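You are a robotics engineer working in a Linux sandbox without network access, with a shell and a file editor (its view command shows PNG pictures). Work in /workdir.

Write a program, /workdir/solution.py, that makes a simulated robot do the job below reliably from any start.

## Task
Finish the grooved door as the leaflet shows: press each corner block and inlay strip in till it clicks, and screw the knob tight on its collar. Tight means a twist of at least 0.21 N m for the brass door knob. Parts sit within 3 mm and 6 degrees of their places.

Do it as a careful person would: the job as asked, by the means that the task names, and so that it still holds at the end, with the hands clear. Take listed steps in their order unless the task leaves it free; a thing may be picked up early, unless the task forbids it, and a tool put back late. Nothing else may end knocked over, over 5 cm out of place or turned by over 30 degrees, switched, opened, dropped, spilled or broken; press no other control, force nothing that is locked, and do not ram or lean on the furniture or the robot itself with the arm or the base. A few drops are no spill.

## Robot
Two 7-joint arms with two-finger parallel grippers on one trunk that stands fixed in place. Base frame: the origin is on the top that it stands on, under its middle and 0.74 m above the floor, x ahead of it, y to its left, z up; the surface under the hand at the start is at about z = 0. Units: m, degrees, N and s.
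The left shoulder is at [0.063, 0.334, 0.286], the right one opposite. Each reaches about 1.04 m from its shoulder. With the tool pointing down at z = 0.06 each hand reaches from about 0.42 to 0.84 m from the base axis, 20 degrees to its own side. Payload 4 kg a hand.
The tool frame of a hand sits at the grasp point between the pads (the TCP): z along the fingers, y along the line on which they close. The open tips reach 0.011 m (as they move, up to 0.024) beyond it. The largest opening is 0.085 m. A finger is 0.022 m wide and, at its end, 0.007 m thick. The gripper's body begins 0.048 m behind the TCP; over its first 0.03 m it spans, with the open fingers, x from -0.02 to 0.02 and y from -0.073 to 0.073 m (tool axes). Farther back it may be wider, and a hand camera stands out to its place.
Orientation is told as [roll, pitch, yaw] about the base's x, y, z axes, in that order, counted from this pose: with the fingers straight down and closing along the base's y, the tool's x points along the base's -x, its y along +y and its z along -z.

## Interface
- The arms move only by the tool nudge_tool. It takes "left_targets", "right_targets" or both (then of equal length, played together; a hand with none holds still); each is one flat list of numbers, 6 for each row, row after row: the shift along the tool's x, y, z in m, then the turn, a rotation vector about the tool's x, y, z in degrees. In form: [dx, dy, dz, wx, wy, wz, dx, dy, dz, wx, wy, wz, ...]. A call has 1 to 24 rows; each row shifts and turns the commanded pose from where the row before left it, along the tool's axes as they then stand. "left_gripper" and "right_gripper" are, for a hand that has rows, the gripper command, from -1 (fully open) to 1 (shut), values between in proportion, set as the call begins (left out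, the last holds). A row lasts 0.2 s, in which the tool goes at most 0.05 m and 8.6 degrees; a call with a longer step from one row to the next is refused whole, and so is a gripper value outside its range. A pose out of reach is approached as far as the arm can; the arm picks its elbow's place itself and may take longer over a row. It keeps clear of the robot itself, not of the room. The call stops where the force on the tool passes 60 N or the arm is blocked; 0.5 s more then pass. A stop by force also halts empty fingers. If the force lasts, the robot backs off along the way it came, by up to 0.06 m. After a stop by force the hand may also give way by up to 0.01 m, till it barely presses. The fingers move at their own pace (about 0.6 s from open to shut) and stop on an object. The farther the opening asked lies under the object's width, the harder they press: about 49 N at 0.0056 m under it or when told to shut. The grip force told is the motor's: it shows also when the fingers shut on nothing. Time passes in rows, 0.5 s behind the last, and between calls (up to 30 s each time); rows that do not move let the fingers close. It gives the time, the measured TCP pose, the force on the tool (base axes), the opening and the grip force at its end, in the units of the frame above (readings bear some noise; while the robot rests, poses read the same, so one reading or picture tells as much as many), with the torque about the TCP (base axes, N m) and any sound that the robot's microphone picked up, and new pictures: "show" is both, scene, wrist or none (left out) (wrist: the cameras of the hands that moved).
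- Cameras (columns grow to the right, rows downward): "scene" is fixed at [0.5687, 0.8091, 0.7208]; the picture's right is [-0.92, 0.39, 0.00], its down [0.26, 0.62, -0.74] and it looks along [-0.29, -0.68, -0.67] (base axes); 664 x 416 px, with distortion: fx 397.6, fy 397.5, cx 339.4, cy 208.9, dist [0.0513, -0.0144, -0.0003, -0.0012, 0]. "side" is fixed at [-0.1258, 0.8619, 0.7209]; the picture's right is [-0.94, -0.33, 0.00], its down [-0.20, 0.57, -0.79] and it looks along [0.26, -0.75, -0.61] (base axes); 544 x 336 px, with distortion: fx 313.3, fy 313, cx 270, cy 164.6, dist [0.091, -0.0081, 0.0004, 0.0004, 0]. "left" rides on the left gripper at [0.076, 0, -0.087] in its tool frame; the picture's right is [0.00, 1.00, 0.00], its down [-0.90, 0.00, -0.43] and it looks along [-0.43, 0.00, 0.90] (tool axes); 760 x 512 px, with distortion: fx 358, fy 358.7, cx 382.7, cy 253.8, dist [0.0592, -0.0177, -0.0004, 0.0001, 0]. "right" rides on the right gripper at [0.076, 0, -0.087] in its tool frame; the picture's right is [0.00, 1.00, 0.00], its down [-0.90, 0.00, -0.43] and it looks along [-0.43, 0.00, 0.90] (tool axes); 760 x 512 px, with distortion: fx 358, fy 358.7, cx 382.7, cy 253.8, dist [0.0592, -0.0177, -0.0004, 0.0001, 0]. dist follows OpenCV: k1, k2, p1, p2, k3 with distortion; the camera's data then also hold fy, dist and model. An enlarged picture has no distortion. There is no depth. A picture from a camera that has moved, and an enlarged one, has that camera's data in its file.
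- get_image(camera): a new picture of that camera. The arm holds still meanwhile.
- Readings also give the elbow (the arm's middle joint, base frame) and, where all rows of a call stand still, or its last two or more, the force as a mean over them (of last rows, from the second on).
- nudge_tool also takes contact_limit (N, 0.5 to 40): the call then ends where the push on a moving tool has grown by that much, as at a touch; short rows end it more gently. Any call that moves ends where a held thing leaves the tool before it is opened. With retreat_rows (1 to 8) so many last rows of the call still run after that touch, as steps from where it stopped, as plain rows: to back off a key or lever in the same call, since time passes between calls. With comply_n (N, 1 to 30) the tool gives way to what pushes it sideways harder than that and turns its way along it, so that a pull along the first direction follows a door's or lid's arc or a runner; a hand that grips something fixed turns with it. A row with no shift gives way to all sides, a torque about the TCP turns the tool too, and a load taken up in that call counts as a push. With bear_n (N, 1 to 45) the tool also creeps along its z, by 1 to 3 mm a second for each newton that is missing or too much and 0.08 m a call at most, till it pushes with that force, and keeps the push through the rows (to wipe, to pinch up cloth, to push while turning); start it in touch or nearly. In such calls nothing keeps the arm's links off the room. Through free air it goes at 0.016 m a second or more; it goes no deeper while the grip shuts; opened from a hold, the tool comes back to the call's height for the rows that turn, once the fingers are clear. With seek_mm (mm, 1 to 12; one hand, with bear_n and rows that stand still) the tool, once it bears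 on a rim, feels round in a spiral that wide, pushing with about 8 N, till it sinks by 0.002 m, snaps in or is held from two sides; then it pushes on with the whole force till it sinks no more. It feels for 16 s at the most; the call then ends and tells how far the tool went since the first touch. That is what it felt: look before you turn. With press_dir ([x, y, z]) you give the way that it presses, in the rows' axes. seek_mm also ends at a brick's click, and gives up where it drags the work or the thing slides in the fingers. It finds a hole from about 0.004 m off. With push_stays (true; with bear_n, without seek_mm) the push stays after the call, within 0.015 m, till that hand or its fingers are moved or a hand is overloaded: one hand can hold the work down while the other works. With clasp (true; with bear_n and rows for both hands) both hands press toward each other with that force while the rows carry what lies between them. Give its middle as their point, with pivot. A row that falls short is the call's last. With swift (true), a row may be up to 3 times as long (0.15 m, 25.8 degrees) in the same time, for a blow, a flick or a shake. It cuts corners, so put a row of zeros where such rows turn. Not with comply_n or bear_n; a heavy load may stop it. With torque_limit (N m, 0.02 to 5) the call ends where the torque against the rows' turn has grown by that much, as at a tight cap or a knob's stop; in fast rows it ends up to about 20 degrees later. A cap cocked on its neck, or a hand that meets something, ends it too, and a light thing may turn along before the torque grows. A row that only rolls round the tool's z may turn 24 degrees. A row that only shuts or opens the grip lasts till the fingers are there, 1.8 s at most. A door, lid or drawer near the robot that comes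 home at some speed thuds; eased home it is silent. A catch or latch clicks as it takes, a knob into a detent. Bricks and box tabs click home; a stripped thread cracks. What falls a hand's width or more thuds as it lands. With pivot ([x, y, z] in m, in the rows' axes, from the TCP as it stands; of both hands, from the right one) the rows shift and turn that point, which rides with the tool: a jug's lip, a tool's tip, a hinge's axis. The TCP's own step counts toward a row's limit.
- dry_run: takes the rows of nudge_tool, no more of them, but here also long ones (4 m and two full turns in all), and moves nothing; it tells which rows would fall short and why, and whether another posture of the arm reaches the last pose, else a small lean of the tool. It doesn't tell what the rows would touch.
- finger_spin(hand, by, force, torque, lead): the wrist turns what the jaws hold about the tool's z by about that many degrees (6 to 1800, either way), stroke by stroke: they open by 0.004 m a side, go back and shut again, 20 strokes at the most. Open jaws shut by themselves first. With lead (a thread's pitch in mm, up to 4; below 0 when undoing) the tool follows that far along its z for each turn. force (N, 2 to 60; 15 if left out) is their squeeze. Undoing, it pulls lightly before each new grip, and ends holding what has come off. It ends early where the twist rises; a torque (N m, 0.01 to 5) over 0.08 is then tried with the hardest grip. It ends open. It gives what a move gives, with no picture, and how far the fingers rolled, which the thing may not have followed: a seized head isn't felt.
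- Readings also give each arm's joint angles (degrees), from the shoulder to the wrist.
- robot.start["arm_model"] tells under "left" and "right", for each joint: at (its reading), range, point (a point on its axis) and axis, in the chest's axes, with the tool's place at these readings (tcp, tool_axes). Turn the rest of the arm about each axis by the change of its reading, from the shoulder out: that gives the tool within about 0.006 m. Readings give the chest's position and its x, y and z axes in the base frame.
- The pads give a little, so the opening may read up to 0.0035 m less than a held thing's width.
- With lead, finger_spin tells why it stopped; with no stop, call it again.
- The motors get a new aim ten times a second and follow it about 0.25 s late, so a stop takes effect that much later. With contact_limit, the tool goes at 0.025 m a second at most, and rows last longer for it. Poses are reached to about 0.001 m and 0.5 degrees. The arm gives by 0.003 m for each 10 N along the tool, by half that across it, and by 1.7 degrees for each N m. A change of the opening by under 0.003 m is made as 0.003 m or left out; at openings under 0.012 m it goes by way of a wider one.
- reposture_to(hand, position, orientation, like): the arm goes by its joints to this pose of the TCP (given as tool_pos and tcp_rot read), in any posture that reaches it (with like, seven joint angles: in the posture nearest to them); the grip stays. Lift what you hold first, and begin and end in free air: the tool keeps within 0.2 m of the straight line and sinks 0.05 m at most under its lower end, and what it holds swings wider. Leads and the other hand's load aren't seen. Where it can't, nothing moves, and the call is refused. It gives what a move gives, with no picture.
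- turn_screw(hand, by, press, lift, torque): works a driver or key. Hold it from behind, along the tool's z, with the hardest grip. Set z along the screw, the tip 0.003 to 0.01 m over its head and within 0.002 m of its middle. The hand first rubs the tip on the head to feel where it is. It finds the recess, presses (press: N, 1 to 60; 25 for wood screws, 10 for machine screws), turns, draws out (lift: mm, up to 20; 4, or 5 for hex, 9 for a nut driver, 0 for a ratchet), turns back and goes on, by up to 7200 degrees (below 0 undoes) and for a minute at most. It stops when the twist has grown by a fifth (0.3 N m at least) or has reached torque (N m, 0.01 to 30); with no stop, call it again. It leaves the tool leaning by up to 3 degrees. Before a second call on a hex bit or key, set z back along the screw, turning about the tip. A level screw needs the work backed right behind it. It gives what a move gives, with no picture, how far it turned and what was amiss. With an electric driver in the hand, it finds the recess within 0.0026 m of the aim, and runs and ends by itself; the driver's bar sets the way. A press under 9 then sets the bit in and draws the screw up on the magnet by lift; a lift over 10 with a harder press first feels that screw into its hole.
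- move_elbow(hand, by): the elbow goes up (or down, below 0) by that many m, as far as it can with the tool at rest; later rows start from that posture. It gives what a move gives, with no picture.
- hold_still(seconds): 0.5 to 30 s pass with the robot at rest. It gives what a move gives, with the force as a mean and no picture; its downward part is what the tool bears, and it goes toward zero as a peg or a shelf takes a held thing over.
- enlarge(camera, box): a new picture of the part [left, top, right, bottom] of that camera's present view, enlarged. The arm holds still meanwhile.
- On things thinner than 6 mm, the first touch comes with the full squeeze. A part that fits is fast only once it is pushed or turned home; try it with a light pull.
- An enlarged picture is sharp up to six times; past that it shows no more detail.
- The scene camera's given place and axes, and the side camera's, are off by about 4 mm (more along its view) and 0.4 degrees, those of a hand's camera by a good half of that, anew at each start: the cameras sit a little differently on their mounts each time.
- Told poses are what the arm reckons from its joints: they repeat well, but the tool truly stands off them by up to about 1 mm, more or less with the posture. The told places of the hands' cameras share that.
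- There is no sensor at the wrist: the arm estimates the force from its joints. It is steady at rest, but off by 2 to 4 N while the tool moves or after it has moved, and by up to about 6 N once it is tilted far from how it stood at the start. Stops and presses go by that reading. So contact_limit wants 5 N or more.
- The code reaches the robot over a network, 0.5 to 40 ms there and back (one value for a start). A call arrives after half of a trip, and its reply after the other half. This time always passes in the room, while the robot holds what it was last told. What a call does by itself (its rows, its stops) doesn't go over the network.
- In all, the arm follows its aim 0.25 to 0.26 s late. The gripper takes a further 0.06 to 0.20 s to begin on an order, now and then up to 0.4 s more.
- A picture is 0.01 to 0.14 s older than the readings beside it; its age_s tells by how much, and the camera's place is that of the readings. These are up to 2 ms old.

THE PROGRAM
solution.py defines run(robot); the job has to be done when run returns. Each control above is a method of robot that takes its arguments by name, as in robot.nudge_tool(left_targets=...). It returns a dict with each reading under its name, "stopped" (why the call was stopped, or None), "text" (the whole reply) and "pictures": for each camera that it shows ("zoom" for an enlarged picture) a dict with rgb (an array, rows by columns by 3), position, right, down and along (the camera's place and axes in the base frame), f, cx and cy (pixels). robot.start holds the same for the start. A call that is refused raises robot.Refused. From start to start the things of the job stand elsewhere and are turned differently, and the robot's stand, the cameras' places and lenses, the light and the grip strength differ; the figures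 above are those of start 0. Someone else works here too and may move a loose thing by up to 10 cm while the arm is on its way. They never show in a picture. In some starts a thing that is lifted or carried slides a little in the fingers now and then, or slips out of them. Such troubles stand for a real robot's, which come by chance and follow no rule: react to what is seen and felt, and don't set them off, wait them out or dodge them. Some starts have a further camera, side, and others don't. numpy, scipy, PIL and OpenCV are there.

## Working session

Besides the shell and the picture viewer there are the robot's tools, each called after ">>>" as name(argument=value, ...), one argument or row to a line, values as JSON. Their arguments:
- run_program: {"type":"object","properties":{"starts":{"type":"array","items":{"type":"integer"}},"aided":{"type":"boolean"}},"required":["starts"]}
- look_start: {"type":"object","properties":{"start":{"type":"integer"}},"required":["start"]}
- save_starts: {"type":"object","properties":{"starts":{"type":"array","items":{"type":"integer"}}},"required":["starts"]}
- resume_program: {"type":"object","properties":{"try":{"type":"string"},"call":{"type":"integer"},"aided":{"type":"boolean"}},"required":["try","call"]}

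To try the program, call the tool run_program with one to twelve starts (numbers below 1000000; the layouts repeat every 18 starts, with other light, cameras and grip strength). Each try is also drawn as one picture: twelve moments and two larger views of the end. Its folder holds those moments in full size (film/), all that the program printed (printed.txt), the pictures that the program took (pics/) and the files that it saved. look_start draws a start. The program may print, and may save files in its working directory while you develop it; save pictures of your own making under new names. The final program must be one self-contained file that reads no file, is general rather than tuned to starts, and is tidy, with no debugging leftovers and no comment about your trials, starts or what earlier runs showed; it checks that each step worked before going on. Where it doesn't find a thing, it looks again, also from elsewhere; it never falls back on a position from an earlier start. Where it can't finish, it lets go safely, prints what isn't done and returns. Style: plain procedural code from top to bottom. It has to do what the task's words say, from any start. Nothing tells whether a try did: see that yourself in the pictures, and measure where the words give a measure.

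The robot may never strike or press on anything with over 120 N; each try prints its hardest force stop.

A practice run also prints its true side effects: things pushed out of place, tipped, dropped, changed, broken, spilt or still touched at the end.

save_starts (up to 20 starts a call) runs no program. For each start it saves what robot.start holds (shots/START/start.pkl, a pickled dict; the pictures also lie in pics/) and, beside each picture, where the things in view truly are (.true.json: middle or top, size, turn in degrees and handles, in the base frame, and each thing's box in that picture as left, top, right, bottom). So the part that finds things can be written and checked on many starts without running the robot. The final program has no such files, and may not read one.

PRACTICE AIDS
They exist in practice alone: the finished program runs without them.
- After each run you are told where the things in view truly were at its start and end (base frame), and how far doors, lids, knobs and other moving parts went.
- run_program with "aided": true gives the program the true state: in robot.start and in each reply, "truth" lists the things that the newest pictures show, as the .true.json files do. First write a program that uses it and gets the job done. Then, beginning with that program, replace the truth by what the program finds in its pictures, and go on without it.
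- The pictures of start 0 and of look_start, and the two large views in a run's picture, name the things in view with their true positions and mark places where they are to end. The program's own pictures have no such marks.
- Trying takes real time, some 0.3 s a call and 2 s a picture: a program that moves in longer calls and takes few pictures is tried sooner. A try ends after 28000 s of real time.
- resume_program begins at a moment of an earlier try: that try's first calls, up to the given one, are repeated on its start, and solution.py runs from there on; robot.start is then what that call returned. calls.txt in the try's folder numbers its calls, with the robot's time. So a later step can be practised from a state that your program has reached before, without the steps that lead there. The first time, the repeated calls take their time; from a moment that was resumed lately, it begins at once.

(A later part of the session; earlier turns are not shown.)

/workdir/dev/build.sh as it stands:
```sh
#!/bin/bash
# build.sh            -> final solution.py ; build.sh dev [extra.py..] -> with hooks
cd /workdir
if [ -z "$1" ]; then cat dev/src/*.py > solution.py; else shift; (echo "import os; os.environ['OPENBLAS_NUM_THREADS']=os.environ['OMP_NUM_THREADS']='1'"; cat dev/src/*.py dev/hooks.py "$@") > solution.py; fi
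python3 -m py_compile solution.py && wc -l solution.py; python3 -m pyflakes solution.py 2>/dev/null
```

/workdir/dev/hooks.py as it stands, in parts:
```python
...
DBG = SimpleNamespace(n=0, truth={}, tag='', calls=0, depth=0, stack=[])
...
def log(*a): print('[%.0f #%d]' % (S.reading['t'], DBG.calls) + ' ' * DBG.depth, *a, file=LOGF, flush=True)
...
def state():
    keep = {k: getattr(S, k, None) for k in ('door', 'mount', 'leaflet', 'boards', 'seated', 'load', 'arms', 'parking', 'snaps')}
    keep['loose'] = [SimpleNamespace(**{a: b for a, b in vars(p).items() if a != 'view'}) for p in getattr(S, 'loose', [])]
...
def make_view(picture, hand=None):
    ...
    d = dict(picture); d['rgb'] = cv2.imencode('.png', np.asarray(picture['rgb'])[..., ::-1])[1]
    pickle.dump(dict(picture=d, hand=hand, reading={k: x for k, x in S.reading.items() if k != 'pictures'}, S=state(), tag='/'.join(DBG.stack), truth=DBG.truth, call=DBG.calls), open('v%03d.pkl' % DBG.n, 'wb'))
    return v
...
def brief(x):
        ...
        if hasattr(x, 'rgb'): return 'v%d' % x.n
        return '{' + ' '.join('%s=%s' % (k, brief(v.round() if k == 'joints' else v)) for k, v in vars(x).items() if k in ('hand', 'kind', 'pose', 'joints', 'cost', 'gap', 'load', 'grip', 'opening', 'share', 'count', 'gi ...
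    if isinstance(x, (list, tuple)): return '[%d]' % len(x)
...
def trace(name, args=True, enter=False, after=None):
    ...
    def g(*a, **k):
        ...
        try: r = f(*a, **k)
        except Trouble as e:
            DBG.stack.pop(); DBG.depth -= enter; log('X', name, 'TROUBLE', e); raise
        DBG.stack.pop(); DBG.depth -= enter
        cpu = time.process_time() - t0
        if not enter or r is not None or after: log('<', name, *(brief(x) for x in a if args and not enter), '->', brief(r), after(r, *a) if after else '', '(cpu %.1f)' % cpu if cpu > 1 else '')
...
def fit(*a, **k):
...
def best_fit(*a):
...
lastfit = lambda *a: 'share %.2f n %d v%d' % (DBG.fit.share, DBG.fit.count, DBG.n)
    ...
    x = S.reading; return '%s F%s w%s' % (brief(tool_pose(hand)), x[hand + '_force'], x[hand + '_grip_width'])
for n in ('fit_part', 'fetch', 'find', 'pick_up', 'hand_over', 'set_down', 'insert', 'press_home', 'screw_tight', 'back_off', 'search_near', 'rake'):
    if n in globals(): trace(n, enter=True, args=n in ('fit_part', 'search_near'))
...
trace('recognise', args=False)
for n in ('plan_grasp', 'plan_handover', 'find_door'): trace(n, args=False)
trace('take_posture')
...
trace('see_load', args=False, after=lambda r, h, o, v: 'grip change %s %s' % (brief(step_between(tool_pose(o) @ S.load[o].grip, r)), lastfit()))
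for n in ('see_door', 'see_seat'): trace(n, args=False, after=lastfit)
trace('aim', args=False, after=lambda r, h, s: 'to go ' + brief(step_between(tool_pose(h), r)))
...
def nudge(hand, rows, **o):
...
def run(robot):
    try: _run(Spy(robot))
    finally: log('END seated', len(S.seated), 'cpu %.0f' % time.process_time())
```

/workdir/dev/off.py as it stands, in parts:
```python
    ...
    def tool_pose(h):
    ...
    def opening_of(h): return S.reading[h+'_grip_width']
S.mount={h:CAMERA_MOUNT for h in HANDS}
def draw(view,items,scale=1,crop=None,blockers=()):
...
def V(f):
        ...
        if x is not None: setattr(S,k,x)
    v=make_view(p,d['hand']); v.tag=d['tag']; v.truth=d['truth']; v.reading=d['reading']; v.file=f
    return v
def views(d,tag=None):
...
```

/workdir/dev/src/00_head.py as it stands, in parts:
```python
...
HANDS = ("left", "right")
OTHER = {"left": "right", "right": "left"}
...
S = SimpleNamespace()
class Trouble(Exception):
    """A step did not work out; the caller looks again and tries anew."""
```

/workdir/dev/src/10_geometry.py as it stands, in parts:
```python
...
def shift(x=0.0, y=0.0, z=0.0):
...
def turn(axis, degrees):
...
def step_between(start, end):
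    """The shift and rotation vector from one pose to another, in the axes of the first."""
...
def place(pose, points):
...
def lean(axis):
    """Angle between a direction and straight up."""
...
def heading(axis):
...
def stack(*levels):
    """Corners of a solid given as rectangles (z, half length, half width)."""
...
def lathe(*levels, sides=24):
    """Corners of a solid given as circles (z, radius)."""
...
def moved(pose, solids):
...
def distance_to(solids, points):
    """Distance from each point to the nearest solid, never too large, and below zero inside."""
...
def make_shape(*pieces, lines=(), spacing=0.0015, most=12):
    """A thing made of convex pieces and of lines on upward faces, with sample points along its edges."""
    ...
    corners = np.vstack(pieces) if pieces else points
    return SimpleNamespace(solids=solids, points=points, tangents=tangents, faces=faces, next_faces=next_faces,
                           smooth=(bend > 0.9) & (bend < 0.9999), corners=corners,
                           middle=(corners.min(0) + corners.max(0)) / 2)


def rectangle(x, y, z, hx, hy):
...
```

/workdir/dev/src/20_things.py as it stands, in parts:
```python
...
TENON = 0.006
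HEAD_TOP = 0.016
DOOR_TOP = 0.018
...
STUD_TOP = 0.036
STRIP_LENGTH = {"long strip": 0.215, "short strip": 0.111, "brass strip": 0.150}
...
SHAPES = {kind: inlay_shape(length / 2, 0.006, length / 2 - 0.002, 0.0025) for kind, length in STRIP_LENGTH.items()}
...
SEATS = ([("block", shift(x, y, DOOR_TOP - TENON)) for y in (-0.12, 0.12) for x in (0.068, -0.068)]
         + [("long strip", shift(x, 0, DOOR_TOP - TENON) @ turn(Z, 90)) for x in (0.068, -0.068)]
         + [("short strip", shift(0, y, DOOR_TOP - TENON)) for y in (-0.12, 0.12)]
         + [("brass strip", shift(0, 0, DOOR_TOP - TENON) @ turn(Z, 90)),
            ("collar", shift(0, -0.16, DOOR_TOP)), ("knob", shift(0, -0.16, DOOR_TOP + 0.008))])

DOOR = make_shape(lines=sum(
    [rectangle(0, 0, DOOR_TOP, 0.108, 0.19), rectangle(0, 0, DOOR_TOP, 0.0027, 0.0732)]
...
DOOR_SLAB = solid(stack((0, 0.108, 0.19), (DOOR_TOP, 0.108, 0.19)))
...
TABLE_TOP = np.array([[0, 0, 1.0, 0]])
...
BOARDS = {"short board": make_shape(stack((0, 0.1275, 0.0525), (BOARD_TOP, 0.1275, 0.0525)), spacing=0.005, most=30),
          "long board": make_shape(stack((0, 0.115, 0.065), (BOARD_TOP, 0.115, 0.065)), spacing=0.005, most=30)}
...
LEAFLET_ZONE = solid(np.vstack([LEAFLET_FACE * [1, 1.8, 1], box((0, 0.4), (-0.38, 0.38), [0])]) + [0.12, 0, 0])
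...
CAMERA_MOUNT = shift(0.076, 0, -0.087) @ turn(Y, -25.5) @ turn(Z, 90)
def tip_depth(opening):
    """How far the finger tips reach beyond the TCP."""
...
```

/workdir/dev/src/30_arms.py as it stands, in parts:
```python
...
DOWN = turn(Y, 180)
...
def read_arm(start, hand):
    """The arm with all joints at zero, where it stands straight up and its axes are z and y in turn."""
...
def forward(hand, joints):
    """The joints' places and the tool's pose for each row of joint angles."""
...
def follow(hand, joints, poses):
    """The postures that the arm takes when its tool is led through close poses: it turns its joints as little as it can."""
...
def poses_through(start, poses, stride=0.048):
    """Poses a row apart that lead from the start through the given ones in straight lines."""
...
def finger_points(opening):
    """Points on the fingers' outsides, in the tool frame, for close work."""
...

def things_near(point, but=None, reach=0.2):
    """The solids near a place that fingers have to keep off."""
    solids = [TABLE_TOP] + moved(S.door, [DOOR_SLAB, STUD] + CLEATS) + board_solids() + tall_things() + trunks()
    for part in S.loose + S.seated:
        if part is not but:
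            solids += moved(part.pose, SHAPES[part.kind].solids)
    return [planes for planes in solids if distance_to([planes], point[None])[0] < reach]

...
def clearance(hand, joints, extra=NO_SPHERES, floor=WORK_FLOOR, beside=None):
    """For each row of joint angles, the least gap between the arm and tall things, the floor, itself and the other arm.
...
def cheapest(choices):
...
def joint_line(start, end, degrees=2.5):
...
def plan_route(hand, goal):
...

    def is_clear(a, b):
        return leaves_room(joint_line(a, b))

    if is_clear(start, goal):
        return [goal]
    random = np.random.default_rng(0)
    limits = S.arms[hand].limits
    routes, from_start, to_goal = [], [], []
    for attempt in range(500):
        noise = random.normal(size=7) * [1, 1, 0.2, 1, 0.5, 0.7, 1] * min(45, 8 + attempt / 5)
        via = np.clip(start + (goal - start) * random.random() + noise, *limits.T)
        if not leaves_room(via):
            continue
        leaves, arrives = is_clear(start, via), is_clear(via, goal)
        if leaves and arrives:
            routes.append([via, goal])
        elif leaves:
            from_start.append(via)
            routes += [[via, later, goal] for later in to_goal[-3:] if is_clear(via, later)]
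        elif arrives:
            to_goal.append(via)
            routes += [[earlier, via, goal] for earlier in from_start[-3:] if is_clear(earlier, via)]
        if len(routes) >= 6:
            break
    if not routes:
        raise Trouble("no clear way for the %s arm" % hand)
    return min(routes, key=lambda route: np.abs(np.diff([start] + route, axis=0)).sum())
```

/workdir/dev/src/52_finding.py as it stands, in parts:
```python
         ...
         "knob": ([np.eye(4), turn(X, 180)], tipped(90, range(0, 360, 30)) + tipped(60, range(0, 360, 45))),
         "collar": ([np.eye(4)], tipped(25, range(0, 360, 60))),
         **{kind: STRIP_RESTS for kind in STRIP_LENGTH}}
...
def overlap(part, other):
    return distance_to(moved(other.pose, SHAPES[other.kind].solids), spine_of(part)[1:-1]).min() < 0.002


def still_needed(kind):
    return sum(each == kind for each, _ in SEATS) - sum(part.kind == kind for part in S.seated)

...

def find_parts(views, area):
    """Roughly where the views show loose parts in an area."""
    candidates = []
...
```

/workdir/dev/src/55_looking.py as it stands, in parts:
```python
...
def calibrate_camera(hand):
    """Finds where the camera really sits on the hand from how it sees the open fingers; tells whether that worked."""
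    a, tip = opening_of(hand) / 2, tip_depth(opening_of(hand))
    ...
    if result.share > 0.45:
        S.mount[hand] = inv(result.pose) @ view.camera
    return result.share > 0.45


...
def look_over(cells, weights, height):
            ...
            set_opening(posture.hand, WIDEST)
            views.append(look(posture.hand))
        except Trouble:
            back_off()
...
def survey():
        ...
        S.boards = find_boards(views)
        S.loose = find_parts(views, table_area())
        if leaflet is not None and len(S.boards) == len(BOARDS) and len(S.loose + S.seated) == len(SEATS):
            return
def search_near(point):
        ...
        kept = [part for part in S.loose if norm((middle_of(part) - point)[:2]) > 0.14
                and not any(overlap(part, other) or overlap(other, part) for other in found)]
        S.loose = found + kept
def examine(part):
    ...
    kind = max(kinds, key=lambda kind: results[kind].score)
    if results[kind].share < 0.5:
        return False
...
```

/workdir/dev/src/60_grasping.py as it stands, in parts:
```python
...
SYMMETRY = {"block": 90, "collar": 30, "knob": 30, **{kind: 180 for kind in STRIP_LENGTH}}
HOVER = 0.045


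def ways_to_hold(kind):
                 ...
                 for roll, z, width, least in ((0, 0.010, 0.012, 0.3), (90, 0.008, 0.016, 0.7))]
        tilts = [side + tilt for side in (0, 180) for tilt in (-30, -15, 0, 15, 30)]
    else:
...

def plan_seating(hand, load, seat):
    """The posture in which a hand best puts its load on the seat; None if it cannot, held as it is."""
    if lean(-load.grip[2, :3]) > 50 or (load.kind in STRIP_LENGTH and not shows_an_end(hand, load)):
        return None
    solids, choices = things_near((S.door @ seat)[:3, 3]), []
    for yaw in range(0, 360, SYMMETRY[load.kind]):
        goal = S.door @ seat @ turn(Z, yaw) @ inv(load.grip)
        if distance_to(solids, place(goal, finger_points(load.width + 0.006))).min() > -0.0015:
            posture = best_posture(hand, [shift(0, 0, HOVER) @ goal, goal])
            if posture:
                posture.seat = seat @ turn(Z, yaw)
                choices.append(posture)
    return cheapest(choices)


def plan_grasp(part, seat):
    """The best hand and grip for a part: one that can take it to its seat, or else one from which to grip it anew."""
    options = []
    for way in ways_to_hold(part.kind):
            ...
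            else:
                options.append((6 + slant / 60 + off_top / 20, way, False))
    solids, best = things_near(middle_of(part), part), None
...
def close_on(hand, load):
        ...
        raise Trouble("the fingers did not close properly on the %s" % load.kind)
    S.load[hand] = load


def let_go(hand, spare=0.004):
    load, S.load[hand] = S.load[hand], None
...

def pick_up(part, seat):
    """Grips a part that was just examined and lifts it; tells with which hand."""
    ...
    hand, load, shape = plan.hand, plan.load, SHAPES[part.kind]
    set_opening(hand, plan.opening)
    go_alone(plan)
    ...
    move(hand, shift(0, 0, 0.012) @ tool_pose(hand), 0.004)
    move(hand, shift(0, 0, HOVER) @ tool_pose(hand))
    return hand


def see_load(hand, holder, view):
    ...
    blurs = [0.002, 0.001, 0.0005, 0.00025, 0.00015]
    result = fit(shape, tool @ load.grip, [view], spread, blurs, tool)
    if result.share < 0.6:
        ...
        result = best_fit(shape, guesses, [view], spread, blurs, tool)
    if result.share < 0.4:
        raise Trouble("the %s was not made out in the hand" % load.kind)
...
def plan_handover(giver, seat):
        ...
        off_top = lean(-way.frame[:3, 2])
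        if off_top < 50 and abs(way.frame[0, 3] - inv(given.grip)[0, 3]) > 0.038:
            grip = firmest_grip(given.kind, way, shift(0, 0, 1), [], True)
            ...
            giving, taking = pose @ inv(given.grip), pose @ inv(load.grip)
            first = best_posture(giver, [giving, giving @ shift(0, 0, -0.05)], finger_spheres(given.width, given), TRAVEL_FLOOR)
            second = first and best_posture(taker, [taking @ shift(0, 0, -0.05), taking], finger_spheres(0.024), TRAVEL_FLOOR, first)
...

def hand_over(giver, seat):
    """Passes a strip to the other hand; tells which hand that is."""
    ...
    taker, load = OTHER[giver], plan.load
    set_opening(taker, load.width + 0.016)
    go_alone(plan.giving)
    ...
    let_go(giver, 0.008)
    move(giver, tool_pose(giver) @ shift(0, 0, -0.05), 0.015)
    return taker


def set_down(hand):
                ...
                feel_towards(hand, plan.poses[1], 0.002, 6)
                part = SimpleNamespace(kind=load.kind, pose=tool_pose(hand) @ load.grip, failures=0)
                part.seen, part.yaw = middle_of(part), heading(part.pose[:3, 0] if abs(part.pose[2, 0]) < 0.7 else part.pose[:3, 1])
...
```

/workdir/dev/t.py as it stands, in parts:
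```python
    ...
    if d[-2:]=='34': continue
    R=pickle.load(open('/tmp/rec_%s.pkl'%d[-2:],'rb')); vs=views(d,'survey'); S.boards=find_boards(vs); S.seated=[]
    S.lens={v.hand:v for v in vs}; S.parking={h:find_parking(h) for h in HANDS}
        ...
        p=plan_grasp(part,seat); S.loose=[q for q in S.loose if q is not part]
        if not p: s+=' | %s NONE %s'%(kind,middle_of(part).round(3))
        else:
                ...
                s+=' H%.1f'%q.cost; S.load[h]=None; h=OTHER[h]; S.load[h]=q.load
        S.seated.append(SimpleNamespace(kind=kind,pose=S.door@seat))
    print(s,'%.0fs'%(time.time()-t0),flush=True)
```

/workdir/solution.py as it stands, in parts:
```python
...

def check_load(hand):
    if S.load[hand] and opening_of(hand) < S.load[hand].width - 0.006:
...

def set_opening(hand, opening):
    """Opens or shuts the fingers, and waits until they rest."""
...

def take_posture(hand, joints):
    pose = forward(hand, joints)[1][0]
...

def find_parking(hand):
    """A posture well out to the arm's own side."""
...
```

```bash
cd /workdir/dev/src; python3 - <<'E'
import re
def sub(f, a, b, n=1):
    s=open(f).read()
    assert s.count(a)>=1, (f, a)
    if n: assert s.count(a)==n, (f, a, s.count(a))
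    open(f,'w').write(s.replace(a,b))
def between(f, a, b, new):
    s=open(f).read(); i=s.index(a); j=s.index(b,i) if b else len(s)
    open(f,'w').write(s[:i]+new+s[j:])

# geometry / things
sub('10_geometry.py', "return SimpleNamespace(solids=solids, points=points, tangents=tangents, faces=faces, next_faces=next_faces,\n                           smooth=(bend > 0.9) & (bend < 0.9999), corners=corners,",
 "return SimpleNamespace(pieces=pieces, solids=solids, points=points, tangents=tangents, faces=faces,\n                           next_faces=next_faces, smooth=(bend > 0.9) & (bend < 0.9999), corners=corners,")
between('20_things.py', 'DOOR = make_shape(lines=sum(', 'DOOR_SLAB', '''DOOR_LINES = sum([rectangle(0, 0, DOOR_TOP, 0.108, 0.19), rectangle(0, 0, DOOR_TOP, 0.0027, 0.0732)]
                 + [rectangle(x, y, DOOR_TOP, 0.0052, 0.0052) for x in (-0.068, 0.068) for y in (-0.12, 0.12)]
                 + [rectangle(x, 0, DOOR_TOP, 0.0027, 0.1057) for x in (-0.068, 0.068)]
                 + [rectangle(0, y, DOOR_TOP, 0.0537, 0.0027) for y in (-0.12, 0.12)], [])
DOOR = make_shape(lines=DOOR_LINES, spacing=0.003, most=30)
''')

# arms
sub('30_arms.py', '''def things_near(point''', '''def seated_parts():
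    return [SimpleNamespace(kind=kind, pose=S.door @ seat) for kind, seat in SEATS[:S.done]]


def solids_of(parts):
    return [planes for part in parts for planes in moved(part.pose, SHAPES[part.kind].solids)]


def things_near(point''')
sub('30_arms.py', '''    for part in S.loose + S.seated:
        if part is not but:
            solids += moved(part.pose, SHAPES[part.kind].solids)
''', '''    solids += solids_of(part for part in S.loose + seated_parts() if part is not but)
''')
between('30_arms.py', '    def is_clear(a, b):', None, '''    def is_clear(a, b):
        return leaves_room(joint_line(a, b))

    def branch_to(via, tree):
        nearest = sorted(tree[1:], key=lambda path: np.abs(path[-1] - via).sum())[:2]
        return next((path + [via] for path in tree[:1] + nearest if is_clear(path[-1], via)), None)

    if is_clear(start, goal):
        return [goal]
    trees, routes = ([[start]], [[goal]]), []
    for attempt in range(1500):
        spread = S.random.uniform(4, min(50, 10 + attempt / 8)) * np.array([1, 1, 0.2, 1, 0.5, 0.7, 1])
        tree = min(trees, key=len)
        around = tree[S.random.integers(len(tree))][-1] if attempt % 2 else start + (goal - start) * S.random.random()
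        via = np.clip(S.random.normal(around, spread), *S.arms[hand].limits.T)
        if not leaves_room(via):
            continue
        outward, inward = (branch_to(via, tree) for tree in trees)
        if outward and inward:
            routes.append(outward + inward[-2::-1])
        elif outward or inward:
            trees[inward is not None].append(outward or inward)
        if len(routes) >= 8:
            break
    if not routes:
        raise Trouble("no clear way for the %s arm" % hand)
    return min(routes, key=lambda route: np.abs(np.diff(route, axis=0)).sum())[1:]


''')

# motion
between('40_motion.py', 'def check_load(hand):', 'def set_opening', '''def has_lost_load(hand):
    return bool(S.load[hand]) and opening_of(hand) < S.load[hand].width - 0.006


def check_load(hand):
    if has_lost_load(hand):
        raise Trouble("the %s slipped out of the fingers" % S.load[hand].kind)


def back_off():
    """After a mishap: notes what the hands still hold, and draws them away from whatever they are at."""
    command("hold_still", seconds=1)
    for hand in HANDS:
        if has_lost_load(hand):
            S.load[hand], S.lost_at = None, tool_pose(hand)[:3, 3]
        elif S.load[hand]:
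            S.load[hand].mishaps += 1
    for hand in sorted(HANDS, key=lambda hand: bool(S.load[hand])):
        if tool_pose(hand)[2, 3] < 0.075:
            nudge(hand, rows_through(hand, [shift(0, 0, 0.045) @ tool_pose(hand)], 0.015))
        elif not S.load[hand] and norm(tool_pose(hand)[:3, 3] - tool_pose(OTHER[hand])[:3, 3]) < 0.2:
            nudge(hand, [np.array([0, 0, -0.015, 0, 0, 0])] * 3)


''')
between('40_motion.py', 'def take_posture(hand, joints):', 'def find_parking', '''def poses_along(hand, route):
    """Tool poses, a row apart, along straight lines in the joints."""
    poses = []
    for start, end in zip(route, route[1:]):
        fine = forward(hand, np.linspace(start, end, 13))[1]
        steps = np.array([step_between(a, b) for a, b in zip(fine, fine[1:])])
        count = int(np.ceil(12 * max(norm(steps[:, :3], axis=1).max() / 0.044, norm(steps[:, 3:], axis=1).max() / 7.8)))
        poses += list(forward(hand, np.linspace(start, end, max(count, 1) + 1))[1][1:])
    return poses


def take_posture(hand, joints):
    """Moves an arm by its joints, or by rows along the same way if the robot declines that."""
    pose = forward(hand, joints)[1][0]
    angles = Rotation.from_matrix((pose @ DOWN)[:3, :3]).as_euler("xyz", degrees=True)
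    try:
        command("reposture_to", hand=hand, position=pose[:3, 3].tolist(), orientation=angles.tolist(), like=joints.tolist())
    except Trouble:
        move_through(hand, poses_along(hand, [joints_of(hand), joints]))
    if S.reading["stopped"]:
        raise Trouble("the %s hand was stopped: %s" % (hand, S.reading["stopped"]))


def travel(posture):
    """Takes an arm through free air to a posture: by rows where they lead it well, else by its joints."""
    hand = posture.hand
    route = [joints_of(hand)] + plan_route(hand, posture.joints)
    poses = poses_along(hand, route)
    postures = follow(hand, route[0], poses + poses_through(poses[-1], posture.poses))
    way, work = postures[:len(poses)], postures[len(poses):]
    low, high = S.arms[hand].limits.T
    if ((postures > np.minimum(low, route[0] - 1)) & (postures < np.maximum(high, route[0] + 1))).all() \\
            and np.abs(way[-1] - posture.joints).max() < 60 and passage_check(hand, posture.joints)(way) \\
            and clearance(hand, work).min() > min(posture.gap, 0.02) - 0.003:
        move_through(hand, poses)
    else:
        for start, end in zip(route, route[1:]):
            for joints in joint_line(start, end, 60)[1:]:
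                take_posture(hand, joints)
    move_exactly(hand, posture.poses[0], 0.004, 2)


''')

# finding
sub('52_finding.py', '''    return distance_to(moved(other.pose, SHAPES[other.kind].solids), spine_of(part)[1:-1]).min() < 0.002
''', '''    return min(distance_to(solids_of([a]), spine_of(b)[1:-1]).min() for a, b in ((part, other), (other, part))) < 0.002
''')
sub('52_finding.py', "    return sum(each == kind for each, _ in SEATS) - sum(part.kind == kind for part in S.seated)", "    return sum(each == kind for each, _ in SEATS[S.done:])")
sub('52_finding.py', '''def find_parts(views, area):
    """Roughly where the views show loose parts in an area."""''', '''def find_parts(views, area, least=0.68):
    """Roughly where the views show loose parts in an area, but for places at which a close look found none."""''')
sub('52_finding.py', '''        if part.merit > 0.68 and sum(other.kind == part.kind for other in parts) < still_needed(part.kind) \\
                and not any(overlap(part, other) or overlap(other, part) for other in parts + S.seated):
''', '''        ruled_out = [other for other in S.ruled_out if other.kind == part.kind and part.merit < other.merit + 0.05]
        if part.merit > least and sum(other.kind == part.kind for other in parts) < still_needed(part.kind) \\
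                and not any(overlap(part, other) for other in parts + seated_parts() + ruled_out):
''')
sub('52_finding.py', '''"collar": ([np.eye(4)], tipped(25, range(0, 360, 60))),''', '''"collar": ([np.eye(4)], tipped(25, range(0, 360, 60)) + tipped(50, range(0, 360, 60))),''')

# looking
sub('55_looking.py', '''how it sees the open fingers; tells whether that worked."""''', '''how it sees the open fingers."""''')
sub('55_looking.py', "        S.mount[hand] = inv(result.pose) @ view.camera\n    return result.share > 0.45\n", "        S.mount[hand] = inv(result.pose) @ view.camera\n")
sub('55_looking.py', "            views.append(look(posture.hand))\n", "            if S.mount[posture.hand] is CAMERA_MOUNT:\n                calibrate_camera(posture.hand)\n            views.append(look(posture.hand))\n")
sub('55_looking.py', "        S.loose = find_parts(views, table_area())\n        if leaflet is not None and len(S.boards) == len(BOARDS) and len(S.loose + S.seated) == len(SEATS):",
 "        S.loose = find_parts(views, table_area(), 0.68 - 0.1 * attempt)\n        if leaflet is not None and len(S.boards) == len(BOARDS) and len(S.loose) + S.done == len(SEATS):")
sub('55_looking.py', "not any(overlap(part, other) or overlap(other, part) for other in found)]", "not any(overlap(part, other) for other in found)]")
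between('55_looking.py', '    if results[kind].share < 0.5:', None, '''    found = SimpleNamespace(kind=kind, pose=results[kind].pose)
    if results[kind].share < 0.5 or any(overlap(found, other) for other in seated_parts()):
        return False
    part.kind, part.pose, part.view, part.seen = kind, found.pose, view, middle_of(found)
    return True


def find(kind, near):
    """The loose part of a kind that lies nearest to a place, closely examined."""
    for _ in range(6):
        if S.lost_at is not None:
            point, S.lost_at = S.lost_at, None
            search_near(point)
        if not any(part.kind == kind for part in S.loose):
            survey()
        part = min((part for part in S.loose if part.kind == kind), default=None,
                   key=lambda part: norm(middle_of(part) - near) + part.failures)
        if part is None:
            S.ruled_out = []
            break
        if not examine(part):
            S.loose, S.lost_at = [other for other in S.loose if other is not part], middle_of(part)
            S.ruled_out += [part] if part.merit < 0.8 else []
        elif part.kind == kind:
            return part
    raise Trouble("no %s was found" % kind)


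''')

# grasping
f='60_grasping.py'
sub(f, "for tilt in (-30, -15, 0, 15, 30)]", "for tilt in range(-45, 46, 15)]")
between(f, 'def plan_seating(hand, load, seat):', 'def plan_grasp', '''def plan_seating(hand, load, seat):
    """The posture in which a hand best puts its load on the seat; None if it cannot, held as it is."""
    if lean(-load.grip[2, :3]) > 50 or (load.kind in STRIP_LENGTH and not shows_an_end(hand, load)):
        return None
    solids, choices = things_near((S.door @ seat)[:3, 3]), []
    for yaw in range(0, 360, SYMMETRY[load.kind]):
        goal = S.door @ seat @ turn(Z, yaw) @ inv(load.grip)
        if distance_to(solids, place(goal, finger_points(load.width + 0.006))).min() > -0.0015:
            posture = best_posture(hand, [shift(0, 0, SEAT_HOVER) @ goal, goal])
            if posture:
                lens = lens_at(hand, posture.poses[0])
                door_seen = in_picture(lens, project(lens, place(S.door, DOOR.points))[0], 80).mean()
                posture.seat, posture.cost = seat @ turn(Z, yaw), posture.cost + max(0, 1 - door_seen / 0.25)
                choices.append(posture)
    return cheapest(choices)


''')
sub(f, "HOVER = 0.045\n", "HOVER, SEAT_HOVER = 0.045, 0.075\n")
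sub(f, "options.append((6 + slant / 60 + off_top / 20, way, False))", "options.append((6 + slant / 60 + 4 * (off_top > 50) + 4 * (off_top > 140), way, False))")
between(f, 'def pick_up(part, seat):', '    set_opening(hand, plan.opening)', '''def pick_up(part, plan):
    """Grips a part that was just examined, and lifts it."""
    hand, load, shape = plan.hand, plan.load, SHAPES[part.kind]
''')
sub(f, '''    move(hand, shift(0, 0, HOVER) @ tool_pose(hand))
    return hand
''', '''    move(hand, shift(0, 0, HOVER) @ tool_pose(hand))
    check_load(hand)
''')
sub(f, "    S.load[hand] = load\n\n\ndef let_go", "    S.load[hand], load.mishaps = load, 0\n\n\ndef let_go")
between(f, '    result = fit(shape, tool @ load.grip, [view], spread, blurs, tool)', '    if result.share < 0.4:', '''
    def slid(pose, *slides):
        about = tool @ shift(0, 0, 0.02)
        return [about @ shift(x, 0, z) @ turn(Y, angle) @ inv(about) @ pose for x, z, angle in product(*slides)]

    result = fit(shape, tool @ load.grip, [view], spread, blurs, tool)
    if result.share < 0.6:
        result = best_fit(shape, slid(tool @ load.grip, (-0.008, 0, 0.008), (0, 0.004), (-12, 0, 12)), [view], spread, blurs, tool)
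    if load.kind in STRIP_LENGTH:
        result = best_fit(shape, slid(result.pose, (-0.002, 0, 0.002), [0], (-2, 0, 2)), [view],
                          [0.002, 0.001, 0.002, 1.5, 2, 1.5], blurs[2:], tool)
''')
sub(f, "[giving, giving @ shift(0, 0, -0.05)]", "[giving, giving @ shift(0, 0, -0.08)]")
between(f, 'def hand_over(giver, seat):', '    set_opening(taker, load.width + 0.016)', '''def hand_over(plan):
    """Passes a strip to the other hand."""
    giver, taker, load = plan.giving.hand, plan.taking.hand, plan.load
''')
sub(f, '''    move(giver, tool_pose(giver) @ shift(0, 0, -0.05), 0.015)
    return taker
''', '''    move(giver, tool_pose(giver) @ shift(0, 0, -0.08), 0.015)
    check_load(taker)
''')
sub(f, "part = SimpleNamespace(kind=load.kind, pose=tool_pose(hand) @ load.grip, failures=0)", "part = SimpleNamespace(kind=load.kind, pose=tool_pose(hand) @ load.grip, merit=1.0, failures=0)")
s=open(f).read().rstrip('\n')+'''


def tips_at(point, yaw, tilt):
    """The tool pose in which the lowest edge of the shut fingers is at a point."""
    axes = turn(Z, yaw) @ turn(Y, tilt) @ DOWN
    points = place(axes, finger_points(0))
    return shift(*(point - points[points[:, 2] < points[:, 2].min() + 1e-4].mean(0))) @ axes


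def plan_shove(part, way, distance, obstacles):
    """The posture in which shut fingers best push a part a distance along a level way; None if they cannot."""
    backs, choices, up = np.arange(0.01, 0.14, 0.002), [], shift(0, 0, HOVER)
    for yaw, tilt in product(heading(way) + np.arange(0, 360, 45), (0, 20, -20, 40, -40)):
        tool = tips_at(middle_of(part) - 0.002 * Z, yaw, tilt)
        fingers = place(tool, finger_points(0))
        back = backs[(distance_to(solids_of([part]), fingers - backs[:, None, None] * way).min(1) > 0.004).argmax()]
        start, end = shift(*(-back * way)) @ tool, shift(*((distance + 0.004 - back) * way)) @ tool
        if distance_to(obstacles, fingers + np.linspace(-back, distance + 0.004 - back, 10)[:, None, None] * way).min() > 0.002:
            choices += [best_posture(hand, [up @ start, start, end, up @ end]) for hand in HANDS]
    return cheapest(choices)


def shove(part, seat):
    """Pushes a part that cannot be gripped where it lies to a place where it can."""
    obstacles = [planes for planes in things_near(middle_of(part), part, 0.3) if planes is not TABLE_TOP]
    spine, pose = spine_of(part), part.pose
    room = min(distance_to(obstacles, spine).min(), SHAPES[part.kind].corners[:, 1].max() + 0.004) - 0.001
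    for distance, way in product((0.03, 0.06, 0.1), place(turn(Z, part.yaw), lathe((0, 1), sides=12))):
        track = spine + np.linspace(0, distance, 20)[:, None, None] * way
        is_free = distance_to(obstacles, track).min() > room and off_table(track[-1]).max() < -0.02
        plan = plan_shove(part, way, distance + 0.005, obstacles) if is_free else None
        part.pose = shift(*(distance * way)) @ pose
        helps = plan and plan_grasp(part, seat)
        part.pose = pose
        if helps:
            go_alone(plan)
            set_opening(plan.hand, 0)
            if feel_towards(plan.hand, plan.poses[1]) < 0.0025:
                part.pose = shift(*((distance + 0.005 - feel_towards(plan.hand, plan.poses[2])) * way)) @ pose
                part.seen = middle_of(part)
                move(plan.hand, shift(*(-0.004 * way)) @ tool_pose(plan.hand))
            rise(plan.hand, HOVER)
            return
    raise Trouble("the %s can be neither gripped nor pushed" % part.kind)


'''
open(f,'w').write(s)
E
cat > 70_seating.py <<'E'
# ---------------------------------------------------------------- putting parts in their seats

# How far above its seat a part first meets the door, its neighbours or the stud, and how far above it it comes to rest.
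MEETS = {"block": TENON, "collar": STUD_TOP - DOOR_TOP, "knob": 0.010, **{kind: 0.010 for kind in STRIP_LENGTH}}
RESTS_AT = {"block": 0.0012, "collar": 0.0, "knob": 0.0064, **{kind: 0.0018 for kind in STRIP_LENGTH}}


def see_door(view, held=()):
    """The door's pose as a close view of it and its blocks shows it; the pose known so far if the view shows too little."""
    heads = [place(seat, SHAPES[kind].pieces[0]) for kind, seat in SEATS[:S.done] if kind == "block"]
    others = solids_of(part for part in seated_parts() if part.kind != "block")
    result = fit(make_shape(*heads, lines=DOOR_LINES, spacing=0.003, most=30), S.door, [view],
                 [0.003, 0.003, 0.002, 0.4, 0.4, 0.7], [0.002, 0.001, 0.0005, 0.00025], None, others + list(held))
    if result.share < 0.5 or result.count < 20:
        return S.door
    S.door = shift(*result.pose[:2, 3]) @ turn(Z, heading(result.pose[:3, 0]))
    return result.pose


def aim(hand, seat):
    """Measures the held part and the door with the same camera; gives the tool pose in which the part would be seated."""
    load = S.load[hand]
    view = measure_grip(hand)
    if view.focal[0] > 1.1 * S.lens[hand].focal[0]:
        view = look(hand)
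    return see_door(view, moved(view.tool @ load.grip, SHAPES[load.kind].solids)) @ seat @ inv(load.grip)


def down_for(hand):
    return (-tool_pose(hand)[2, :3]).tolist()


def insert(hand, seat):
    """Lines the held part up over its seat, lowers it in until it rests, and lets it go."""
    kind = S.load[hand].kind
    above = shift(0, 0, MEETS[kind] + 0.004)

    def is_in():
        return S.snaps or tool_pose(hand)[2, 3] - goal[2, 3] < RESTS_AT[kind] + 0.0018

    for _ in range(2):
        goal = aim(hand, seat)
        for _ in range(3):
            move_exactly(hand, above @ goal, 0.0004, 0.25)
            last, goal = goal, aim(hand, seat)
            change = step_between(last, goal)
            if norm(change[:3]) < 0.0008 and norm(change[3:]) < 1.5:
                break
        move_exactly(hand, above @ goal, 0.0004, 0.25)
        feel_towards(hand, shift(0, 0, RESTS_AT[kind] - 0.003) @ goal, 0.002, 12)
        if not is_in():
            nudge(hand, [np.zeros(6)] * 3, bear_n=10, seek_mm=3, press_dir=down_for(hand))
            check_load(hand)
        if is_in():
            let_go(hand)
            rise(hand, 0.03)
            return
        rise(hand, MEETS[kind] + 0.03)
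    raise Trouble("the %s did not go into its seat" % kind)


def missed_seat(kind, seat):
    """Notes that a part has to be fetched again from near its seat, and gives the trouble to raise."""
    S.placed, S.lost_at = False, (S.door @ seat)[:3, 3]
    return Trouble("the %s is not in its seat" % kind)


def see_on_stud(hand, kind, seat):
    """Where the collar or the knob sits on the stud, and how high above its seat."""
    shape = SHAPES[kind]
    door = see_door(look(hand), moved(S.door @ seat, shape.solids))
    guesses = [door @ seat @ shift(0, 0, height) for height in np.linspace(0, RESTS_AT[kind], 3)]
    result = best_fit(shape, guesses, [look(hand, place(guesses[1], shape.corners))], [0.0007, 0.0007, 0.003, 1, 1, 0],
                      [0.001, 0.0005, 0.00025], door, moved(door, [DOOR_SLAB]))
    if result.share < 0.45:
        raise missed_seat(kind, seat)
    return result.pose[:3, 3], step_between(door @ seat, result.pose)[2]


def check_collar(seat):
    hand = look_at((S.door @ seat)[:3, 3], 0.19, np.arange(0, 360, 45))
    if see_on_stud(hand, "collar", seat)[1] > 0.004:
        raise missed_seat("collar", seat)


def plan_press(point):
    """A posture for pressing down on a point with the tips of shut fingers."""
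    choices = []
    for tilt in (0, 15, -15, 30, -30):
        for hand, yaw in product(HANDS, range(0, 360, 30)):
            tool = tips_at(point, heading(-tool_pose(hand)[:3, 0]) + yaw, tilt)
            posture = best_posture(hand, [shift(0, 0, 0.025) @ tool, tool])
            if posture:
                posture.cost += abs(tilt) / 15 + reach_cost(hand, point) + is_parked(hand)
                choices.append(posture)
        if choices and cheapest(choices).cost < 2:
            break
    if not choices:
        raise Trouble("no way to press on the seat")
    return cheapest(choices)


def press(point):
    """Feels for a part's top at a point and presses there, harder and harder, until it clicks.

    Tells how far above the point the finger tips ended.
    """
    plan = plan_press(point)
    hand, flush = plan.hand, plan.poses[1]
    go_alone(plan)
    set_opening(hand, 0)
    feel_towards(hand, shift(0, 0, -0.0035) @ flush)
    if -0.002 < tool_pose(hand)[2, 3] - flush[2, 3] < 0.004:
        for force in (25, 35, 45):
            if not S.snaps:
                nudge(hand, [np.zeros(6)] * 5, bear_n=force, press_dir=down_for(hand))
        if not S.snaps:
            nudge(hand, [np.r_[down_for(hand), 0, 0, 0] * 0.001] * 4)
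    height = tool_pose(hand)[2, 3] - flush[2, 3]
    rise(hand, 0.05)
    return height


def press_home(kind, seat):
    """Presses a part that lies in its seat until it clicks and sits flush."""
    reach, heights = 0.35 * STRIP_LENGTH.get(kind, 0), []
    for along in (0, reach, -reach):
        heights.append(press(place(S.door @ seat, [along, 0, HEAD_TOP])))
        if S.snaps and abs(heights[-1]) < 0.0015:
            return
        if not S.snaps and not -0.002 < heights[-1] < 0.004:
            break
    if not S.snaps and np.abs(heights).max() > 0.0006:
        raise missed_seat(kind, seat)


E
cat > 80_knob.py <<'E'
# ---------------------------------------------------------------- the knob

THREAD_PITCH = 0.001
TIGHT = 0.33  # N m at the wrist: well over the 0.21 asked for, and under what the fingers can pass on
KNOB_GRIP = SimpleNamespace(kind="knob", width=0.030)


def plan_stroke(knob):
    """The posture from which a hand can turn the knob far in one stroke, with its tool as upright as can be."""
    for tilt, sweep in ((0, 180), (0, 120), (15, 120), (15, 90), (22, 120), (22, 90), (30, 90), (30, 60)):
        choices = []
        for hand, yaw, side in product(HANDS, range(0, 360, 15), {tilt, -tilt}):
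            grip = turn(Z, yaw) @ shift(0, 0, 0.021) @ DOWN @ turn(Y, side) @ shift(0, 0, 0.006 - tip_depth(KNOB_GRIP.width))
            poses = [knob @ turn(Z, -angle) @ grip for angle in (0, -8, *range(15, sweep + 1, 15))]
            posture = best_posture(hand, [shift(0, 0, HOVER) @ poses[0]] + poses)
            if posture:
                posture.grip, posture.sweep = grip, sweep
                posture.cost += reach_cost(hand, knob[:3, 3])
                choices.append(posture)
        if choices:
            return cheapest(choices)
    raise Trouble("no way to turn the knob")


def turn_knob(plan, knob):
    """Turns the knob round the stud, stroke by stroke, until it withstands the twist in two slow tries running."""
    hand, angle, stops = plan.hand, 0.0, 0

    def poses(first, last, step, lead=0.0):
        angles = np.linspace(first, last, 1 + int(np.ceil(abs(last - first) / step)))[1:]
        return [knob @ shift(0, 0, lead * (first - each) / 360) @ turn(Z, -each) @ plan.grip for each in angles]

    for _ in range(25 + 2400 // plan.sweep):
        close_on(hand, KNOB_GRIP)
        last, step = (angle + 24, 1.5) if stops else (plan.sweep, 8)
        stopped = nudge(hand, rows_through(hand, poses(angle, last, step, THREAD_PITCH)), torque_limit=TIGHT)
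        stops = stops + 1 if stopped else 0
        let_go(hand, 0.006)
        if stops == 3:
            return
        angle = (60 - heading((inv(knob) @ tool_pose(hand) @ inv(plan.grip))[:3, 0])) % 360 - 60
        if angle > plan.sweep - 24:
            move_through(hand, poses(angle, -6, 8) + poses(-6, 0, 8))
            angle = 0.0
    raise Trouble("the knob did not get tight")


def screw_tight(seat):
    """Screws the knob that sits on the stud down, and checks that it lies on its collar."""
    plan = plan_stroke(S.door @ seat)
    hand = plan.hand
    set_opening(hand, KNOB_GRIP.width + 0.016)
    go_alone(plan)
    middle, _ = see_on_stud(hand, "knob", seat)
    knob = shift(*(middle - (S.door @ seat)[:3, 3])[:2]) @ S.door @ seat
    move_exactly(hand, shift(0, 0, 0.028) @ knob @ plan.grip)
    if feel_towards(hand, knob @ plan.grip) > 0.0025:
        raise Trouble("the fingers met something on the way to the knob")
    try:
        turn_knob(plan, knob)
    finally:
        if S.load[hand]:
            let_go(hand, 0.006)
    rise(hand, HOVER)
    if see_on_stud(hand, "knob", seat)[1] > 0.002:
        raise Trouble("the knob is not down on its collar")


E
cat > 90_run.py <<'E'
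# ---------------------------------------------------------------- the job

def holder():
    return next((hand for hand in HANDS if S.load[hand]), None)


def take_hold(kind, seat):
    """Picks a part of the kind up, or at least pushes one to where it can be picked up."""
    part = find(kind, (S.door @ seat)[:3, 3])
    plan = plan_grasp(part, seat)
    part.failures += 1
    if plan:
        pick_up(part, plan)
    else:
        shove(part, seat)


def fetch(kind, seat):
    """Gets a part of the kind into a hand that can seat it; gives the posture for doing so."""
    for _ in range(12):
        hand = holder()
        if not hand:
            take_hold(kind, seat)
        elif S.load[hand].mishaps >= 2:
            set_down(hand)
        else:
            measure_grip(hand)
            seating = plan_seating(hand, S.load[hand], seat)
            if seating:
                return seating
            handover = kind in STRIP_LENGTH and plan_handover(hand, seat)
            if handover:
                hand_over(handover)
            else:
                set_down(hand)
    raise Trouble("the %s could not be gripped for its seat" % kind)


def fit_part(kind, seat):
    """Takes the next part to its seat, unless it has got there already, and makes it fast."""
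    if holder() or not S.placed:
        S.placed = False
        seating = fetch(kind, seat)
        go_alone(seating)
        S.placed = True
        insert(seating.hand, seating.seat)
    if kind == "knob":
        screw_tight(seat)
    elif kind == "collar":
        check_collar(seat)
    else:
        press_home(kind, seat)


def persist(tries, step, *arguments):
    """Tries a step until it works, backing off after each mishap; tells whether it did."""
    for _ in range(tries):
        try:
            step(*arguments)
            return True
        except Trouble as trouble:
            print("Mishap: %s." % trouble)
            back_off()
    return False


def get_ready(start):
    """Learns where the cameras sit and where the door and everything round it lie."""
    for hand in HANDS:
        calibrate_camera(hand)
    locate_door(start)
    S.leaflet = moved(S.door, [LEAFLET_ZONE])
    S.parking = {hand: find_parking(hand) for hand in HANDS}
    survey()


def clear_hands():
    if holder():
        set_down(holder())
    for hand in sorted(HANDS, key=is_parked):
        park(hand)


def run(robot):
    start = robot.start
    S.robot, S.reading, S.random = robot, start, np.random.default_rng(1)
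    S.arms = {hand: read_arm(start, hand) for hand in HANDS}
    S.mount, S.load = dict.fromkeys(HANDS, CAMERA_MOUNT), dict.fromkeys(HANDS)
    S.lens = {hand: make_view(start["pictures"][hand], hand) for hand in HANDS}
    S.leaflet, S.boards, S.loose, S.ruled_out, S.done, S.snaps = [], [], [], [], 0, 0
    if persist(2, get_ready, start):
        for kind, seat in SEATS:
            S.snaps, S.placed, S.lost_at = 0, False, None
            if not persist(12, fit_part, kind, seat):
                break
            S.done += 1
        persist(3, clear_hands)
    if S.done < len(SEATS):
        print("Not done: %s." % ", ".join(kind for kind, _ in SEATS[S.done:]))
    else:
        print("The door is finished.")
E
cd ..; python3 - <<'E'
s=open('hooks.py').read()
s=s.replace("'boards', 'seated', 'load'","'boards', 'done', 'ruled_out', 'load'").replace("len(S.seated)","S.done").replace("'rake'","'shove'")
s=s.replace("for n in ('see_door', 'see_seat'): trace(n, args=False, after=lastfit)","trace('see_door', args=False, after=lastfit); trace('see_on_stud', args=False, after=lambda r, *a: '%s %.1f %s' % (r[0], r[1] * 1e3, lastfit()))")
s=s.replace("for n in ('plan_grasp', 'plan_handover', 'find_door')","for n in ('plan_grasp', 'plan_handover', 'find_door', 'plan_stroke')").replace("'taking', 'merit'","'taking', 'merit', 'sweep'")
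s=s.replace("for n in ('fit_part', 'fetch', 'find', 'pick_up',","for n in ('fit_part', 'pick_up',")
s=s.replace("except Trouble as e:\n            DBG.stack.pop(); DBG.depth -= enter; log('X', name, 'TROUBLE', e); raise","except Trouble as e:\n            DBG.stack.pop(); DBG.depth -= enter\n            if not hasattr(e, 'told'): e.told = 1; log('X', name, 'TROUBLE', e)\n            raise")
s=s.replace("tag='/'.join(DBG.stack)","tag='/'.join(DBG.stack)")
open('hooks.py','w').write(s)
s=open('off.py').read()
s=s.replace("S.mount={h:CAMERA_MOUNT for h in HANDS}","S.mount={h:CAMERA_MOUNT for h in HANDS}; S.done=0; S.ruled_out=[]; S.random=np.random.default_rng(0)")
s=s.replace("    v=make_view(p,d['hand'])","    if d['S'].get('seated') is not None: S.done=len(d['S']['seated'])\n    v=make_view(p,d['hand'])")
open('off.py','w').write(s)
s=open('t.py').read().replace("S.seated=[]","S.done=0").replace("S.seated.append(SimpleNamespace(kind=kind,pose=S.door@seat))","S.done+=1")
open('t.py','w').write(s)
E
cd ..; grep -n "seated\b" dev/src/*.py | grep "S\.seated"; dev/build.sh dev; ls /tmp/rec_* | wc -l; cat dev/par.sh; timeout 560 dev/par.sh dev/t.py | cut -c1-260
```

```text
1936 solution.py
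18
#!/bin/bash
export OMP_NUM_THREADS=1 OPENBLAS_NUM_THREADS=1; cd /workdir
(python3 $1 0 > /tmp/a.txt 2>&1 &  python3 $1 1 > /tmp/b.txt 2>&1; wait); cat /tmp/a.txt /tmp/b.txt
Traceback (most recent call last):
  File "/workdir/dev/t.py", line 21, in <module>
    q=plan_handover(h,seat)
  File "/workdir/dev/src/60_grasping.py", line 196, in plan_handover
    load = SimpleNamespace(kind=given.kind, grip=inv(grip.tool @ turn(Z, flip)), width=way.width)
                                                     ^^^^^^^^^
AttributeError: 'NoneType' object has no attribute 'tool'
Traceback (most recent call last):
  File "/workdir/dev/t.py", line 21, in <module>
    q=plan_handover(h,seat)
  File "/workdir/dev/src/60_grasping.py", line 196, in plan_handover
    load = SimpleNamespace(kind=given.kind, grip=inv(grip.tool @ turn(Z, flip)), width=way.width)
                                                     ^^^^^^^^^
AttributeError: 'NoneType' object has no attribute 'tool'
```

```bash
cd /workdir; sed -i 's/if off_top < 50 and abs(way.frame\[0, 3\] - inv(given.grip)/if off_top < 35 and abs(way.frame[0, 3] - inv(given.grip)/' dev/src/60_grasping.py
python3 - <<'E'
s=open('/workdir/dev/t.py').read()
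s=s.replace("if not p: s+=' | %s NONE %s'%(kind,middle_of(part).round(3))","if not p: s+=' | %s NONE %s'%(kind,middle_of(part).round(3))")
s=s.replace("    print(s,","    q=plan_stroke(S.door@seat); s+=' stroke %s %d/%d'%(q.hand[0],q.sweep,lean(-q.grip[:3,2]))\n    print(s.replace(' | ',' '),")
open('/workdir/dev/t.py','w').write(s)
E
timeout 570 dev/par.sh dev/t.py | cut -c1-260
```

```text
start18 bl r1.8 bl r3.0/22 bl r1.7 bl r4.3/29 lo l6.9 H2.1 lo r2.3 sh r5.7 H2.9 sh r7.0/15 H3.2 br l6.2 H2.1 co r3.4/29 kn r1.3 stroke r 180/0 4s
start20 bl r4.1/28 bl r2.3/14 bl r1.6 bl r3.4/29 lo l2.5 lo l2.4 sh l6.5 H2.6 sh r5.9 H2.3 br l5.9 H2.3 co r1.3 kn r1.2/14 stroke r 180/0 3s
start22 bl r5.1/6 bl r3.7/29 bl r1.7 bl r3.8/29 lo r6.6 H2.5 lo l1.9 sh r8.8/o2 H3.3 sh r6.4 H2.7 br l5.9 H2.1 co r1.5 kn r0.6 stroke r 180/0 4s
start24 bl r2.4 bl l3.9/14 bl r1.9 bl l3.7/13 lo l1.7 lo l6.0 H2.4 sh r1.5 sh l6.5 H2.5 br l6.7 H2.6 co r1.5 kn r0.8 stroke r 180/0 3s
start26 bl r2.6 bl r2.8/15 bl r1.5 bl r1.7 lo r2.2 lo r2.3 sh l6.4 H2.4 sh r5.9 H2.1 br l6.0 H2.2 co l4.1/29 kn r1.8/29 stroke r 180/0 4s
start28 bl r2.5 bl l2.3 bl r4.7/14 bl r1.6 lo l6.2 H2.1 lo l2.7/14 sh r6.8 H2.7 sh l6.5 H2.4 br l5.9 H2.2 co r1.4 kn r0.8 stroke r 180/0 3s
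start30 bl r3.0/30 bl r2.9/15 bl r1.8 bl r2.0 lo l1.8 lo l6.1 H2.5 sh l6.5 H2.6 sh r6.1 H2.4 br r7.0 H1.6 co r1.5 kn l1.5 stroke r 180/0 3s
start32 bl r3.4/15 bl r3.8/29 bl l5.2/30 bl r1.8 lo r6.6 H2.3 lo l1.9 sh r7.1/o2 H2.4 sh r6.1 H2.1 br l6.6 H2.5 co r3.0/29 kn r0.9 stroke r 180/0 3s
start19 bl l2.2 bl r1.8 bl r2.8 bl r4.1/14 lo l1.6 lo l1.9 sh r1.4 sh r6.2 H2.1 br l6.4 H2.5 co l2.6 kn r0.6 stroke r 180/0 3s
start21 bl r2.0 bl r2.4 bl r1.5 bl r2.4/15 lo r8.9/15 H3.5 lo r2.3 sh r8.9/15 H2.2 sh r6.9 H2.7 br l6.1 H2.2 co l2.1 kn r0.9 stroke r 180/0 3s
start23 bl r1.9 bl r2.2 bl r2.1 bl r1.7 lo l1.9 lo l5.8 H2.4 short strip NONE [ 0.103 -0.014  0.006] sh l6.5 H2.3 br l1.5 co r2.3/14 kn r0.5 stroke r 180/0 3s
start25 bl r2.2 bl r3.7/29 bl r1.8 bl r3.1/15 lo l2.2 lo r6.4 H3.3 sh l6.9 H2.7 sh r6.0 H2.3 br l1.6 co r2.2/15 kn r2.1/14 stroke r 120/14 4s
start27 bl r1.6 bl l2.2 bl r1.9 bl r1.5 lo l6.5 H2.4 lo l1.9 short strip NONE [0.094 0.068 0.006] sh l6.3 H2.3 br l6.1 H2.1 co r2.3/14 kn r0.8 stroke r 180/0 3s
start29 bl r3.4/21 bl r2.4/15 bl r2.5 bl r1.7 lo l2.7/14 lo l2.7/14 sh l6.3 H2.6 sh r6.7 H2.4 br l6.1 H2.1 co r1.2 kn r0.8 stroke r 180/0 3s
start31 bl r1.9 bl r3.2/22 bl r1.6 bl r1.8 lo l1.7 lo l6.2 H2.9 sh r5.9 H2.5 sh r6.9 H2.4 br l1.3 co l2.8 kn r0.8 stroke r 180/0 3s
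start33 bl r1.9 bl l3.7/14 bl l2.9 bl r1.8 lo l6.3 H2.3 lo l2.3 sh l6.2 H2.8 sh r6.1 H2.9 br l6.0 H2.0 co r1.4 kn l1.6 stroke r 180/0 3s
start35 bl r2.8 bl r2.7 bl r1.7 bl r5.0/29 lo l6.1 H2.2 lo l2.0 sh l6.3 H2.1 sh r6.6 H2.4 br l6.3 H2.2 co r1.3 kn l1.5 stroke r 180/0 4s
```

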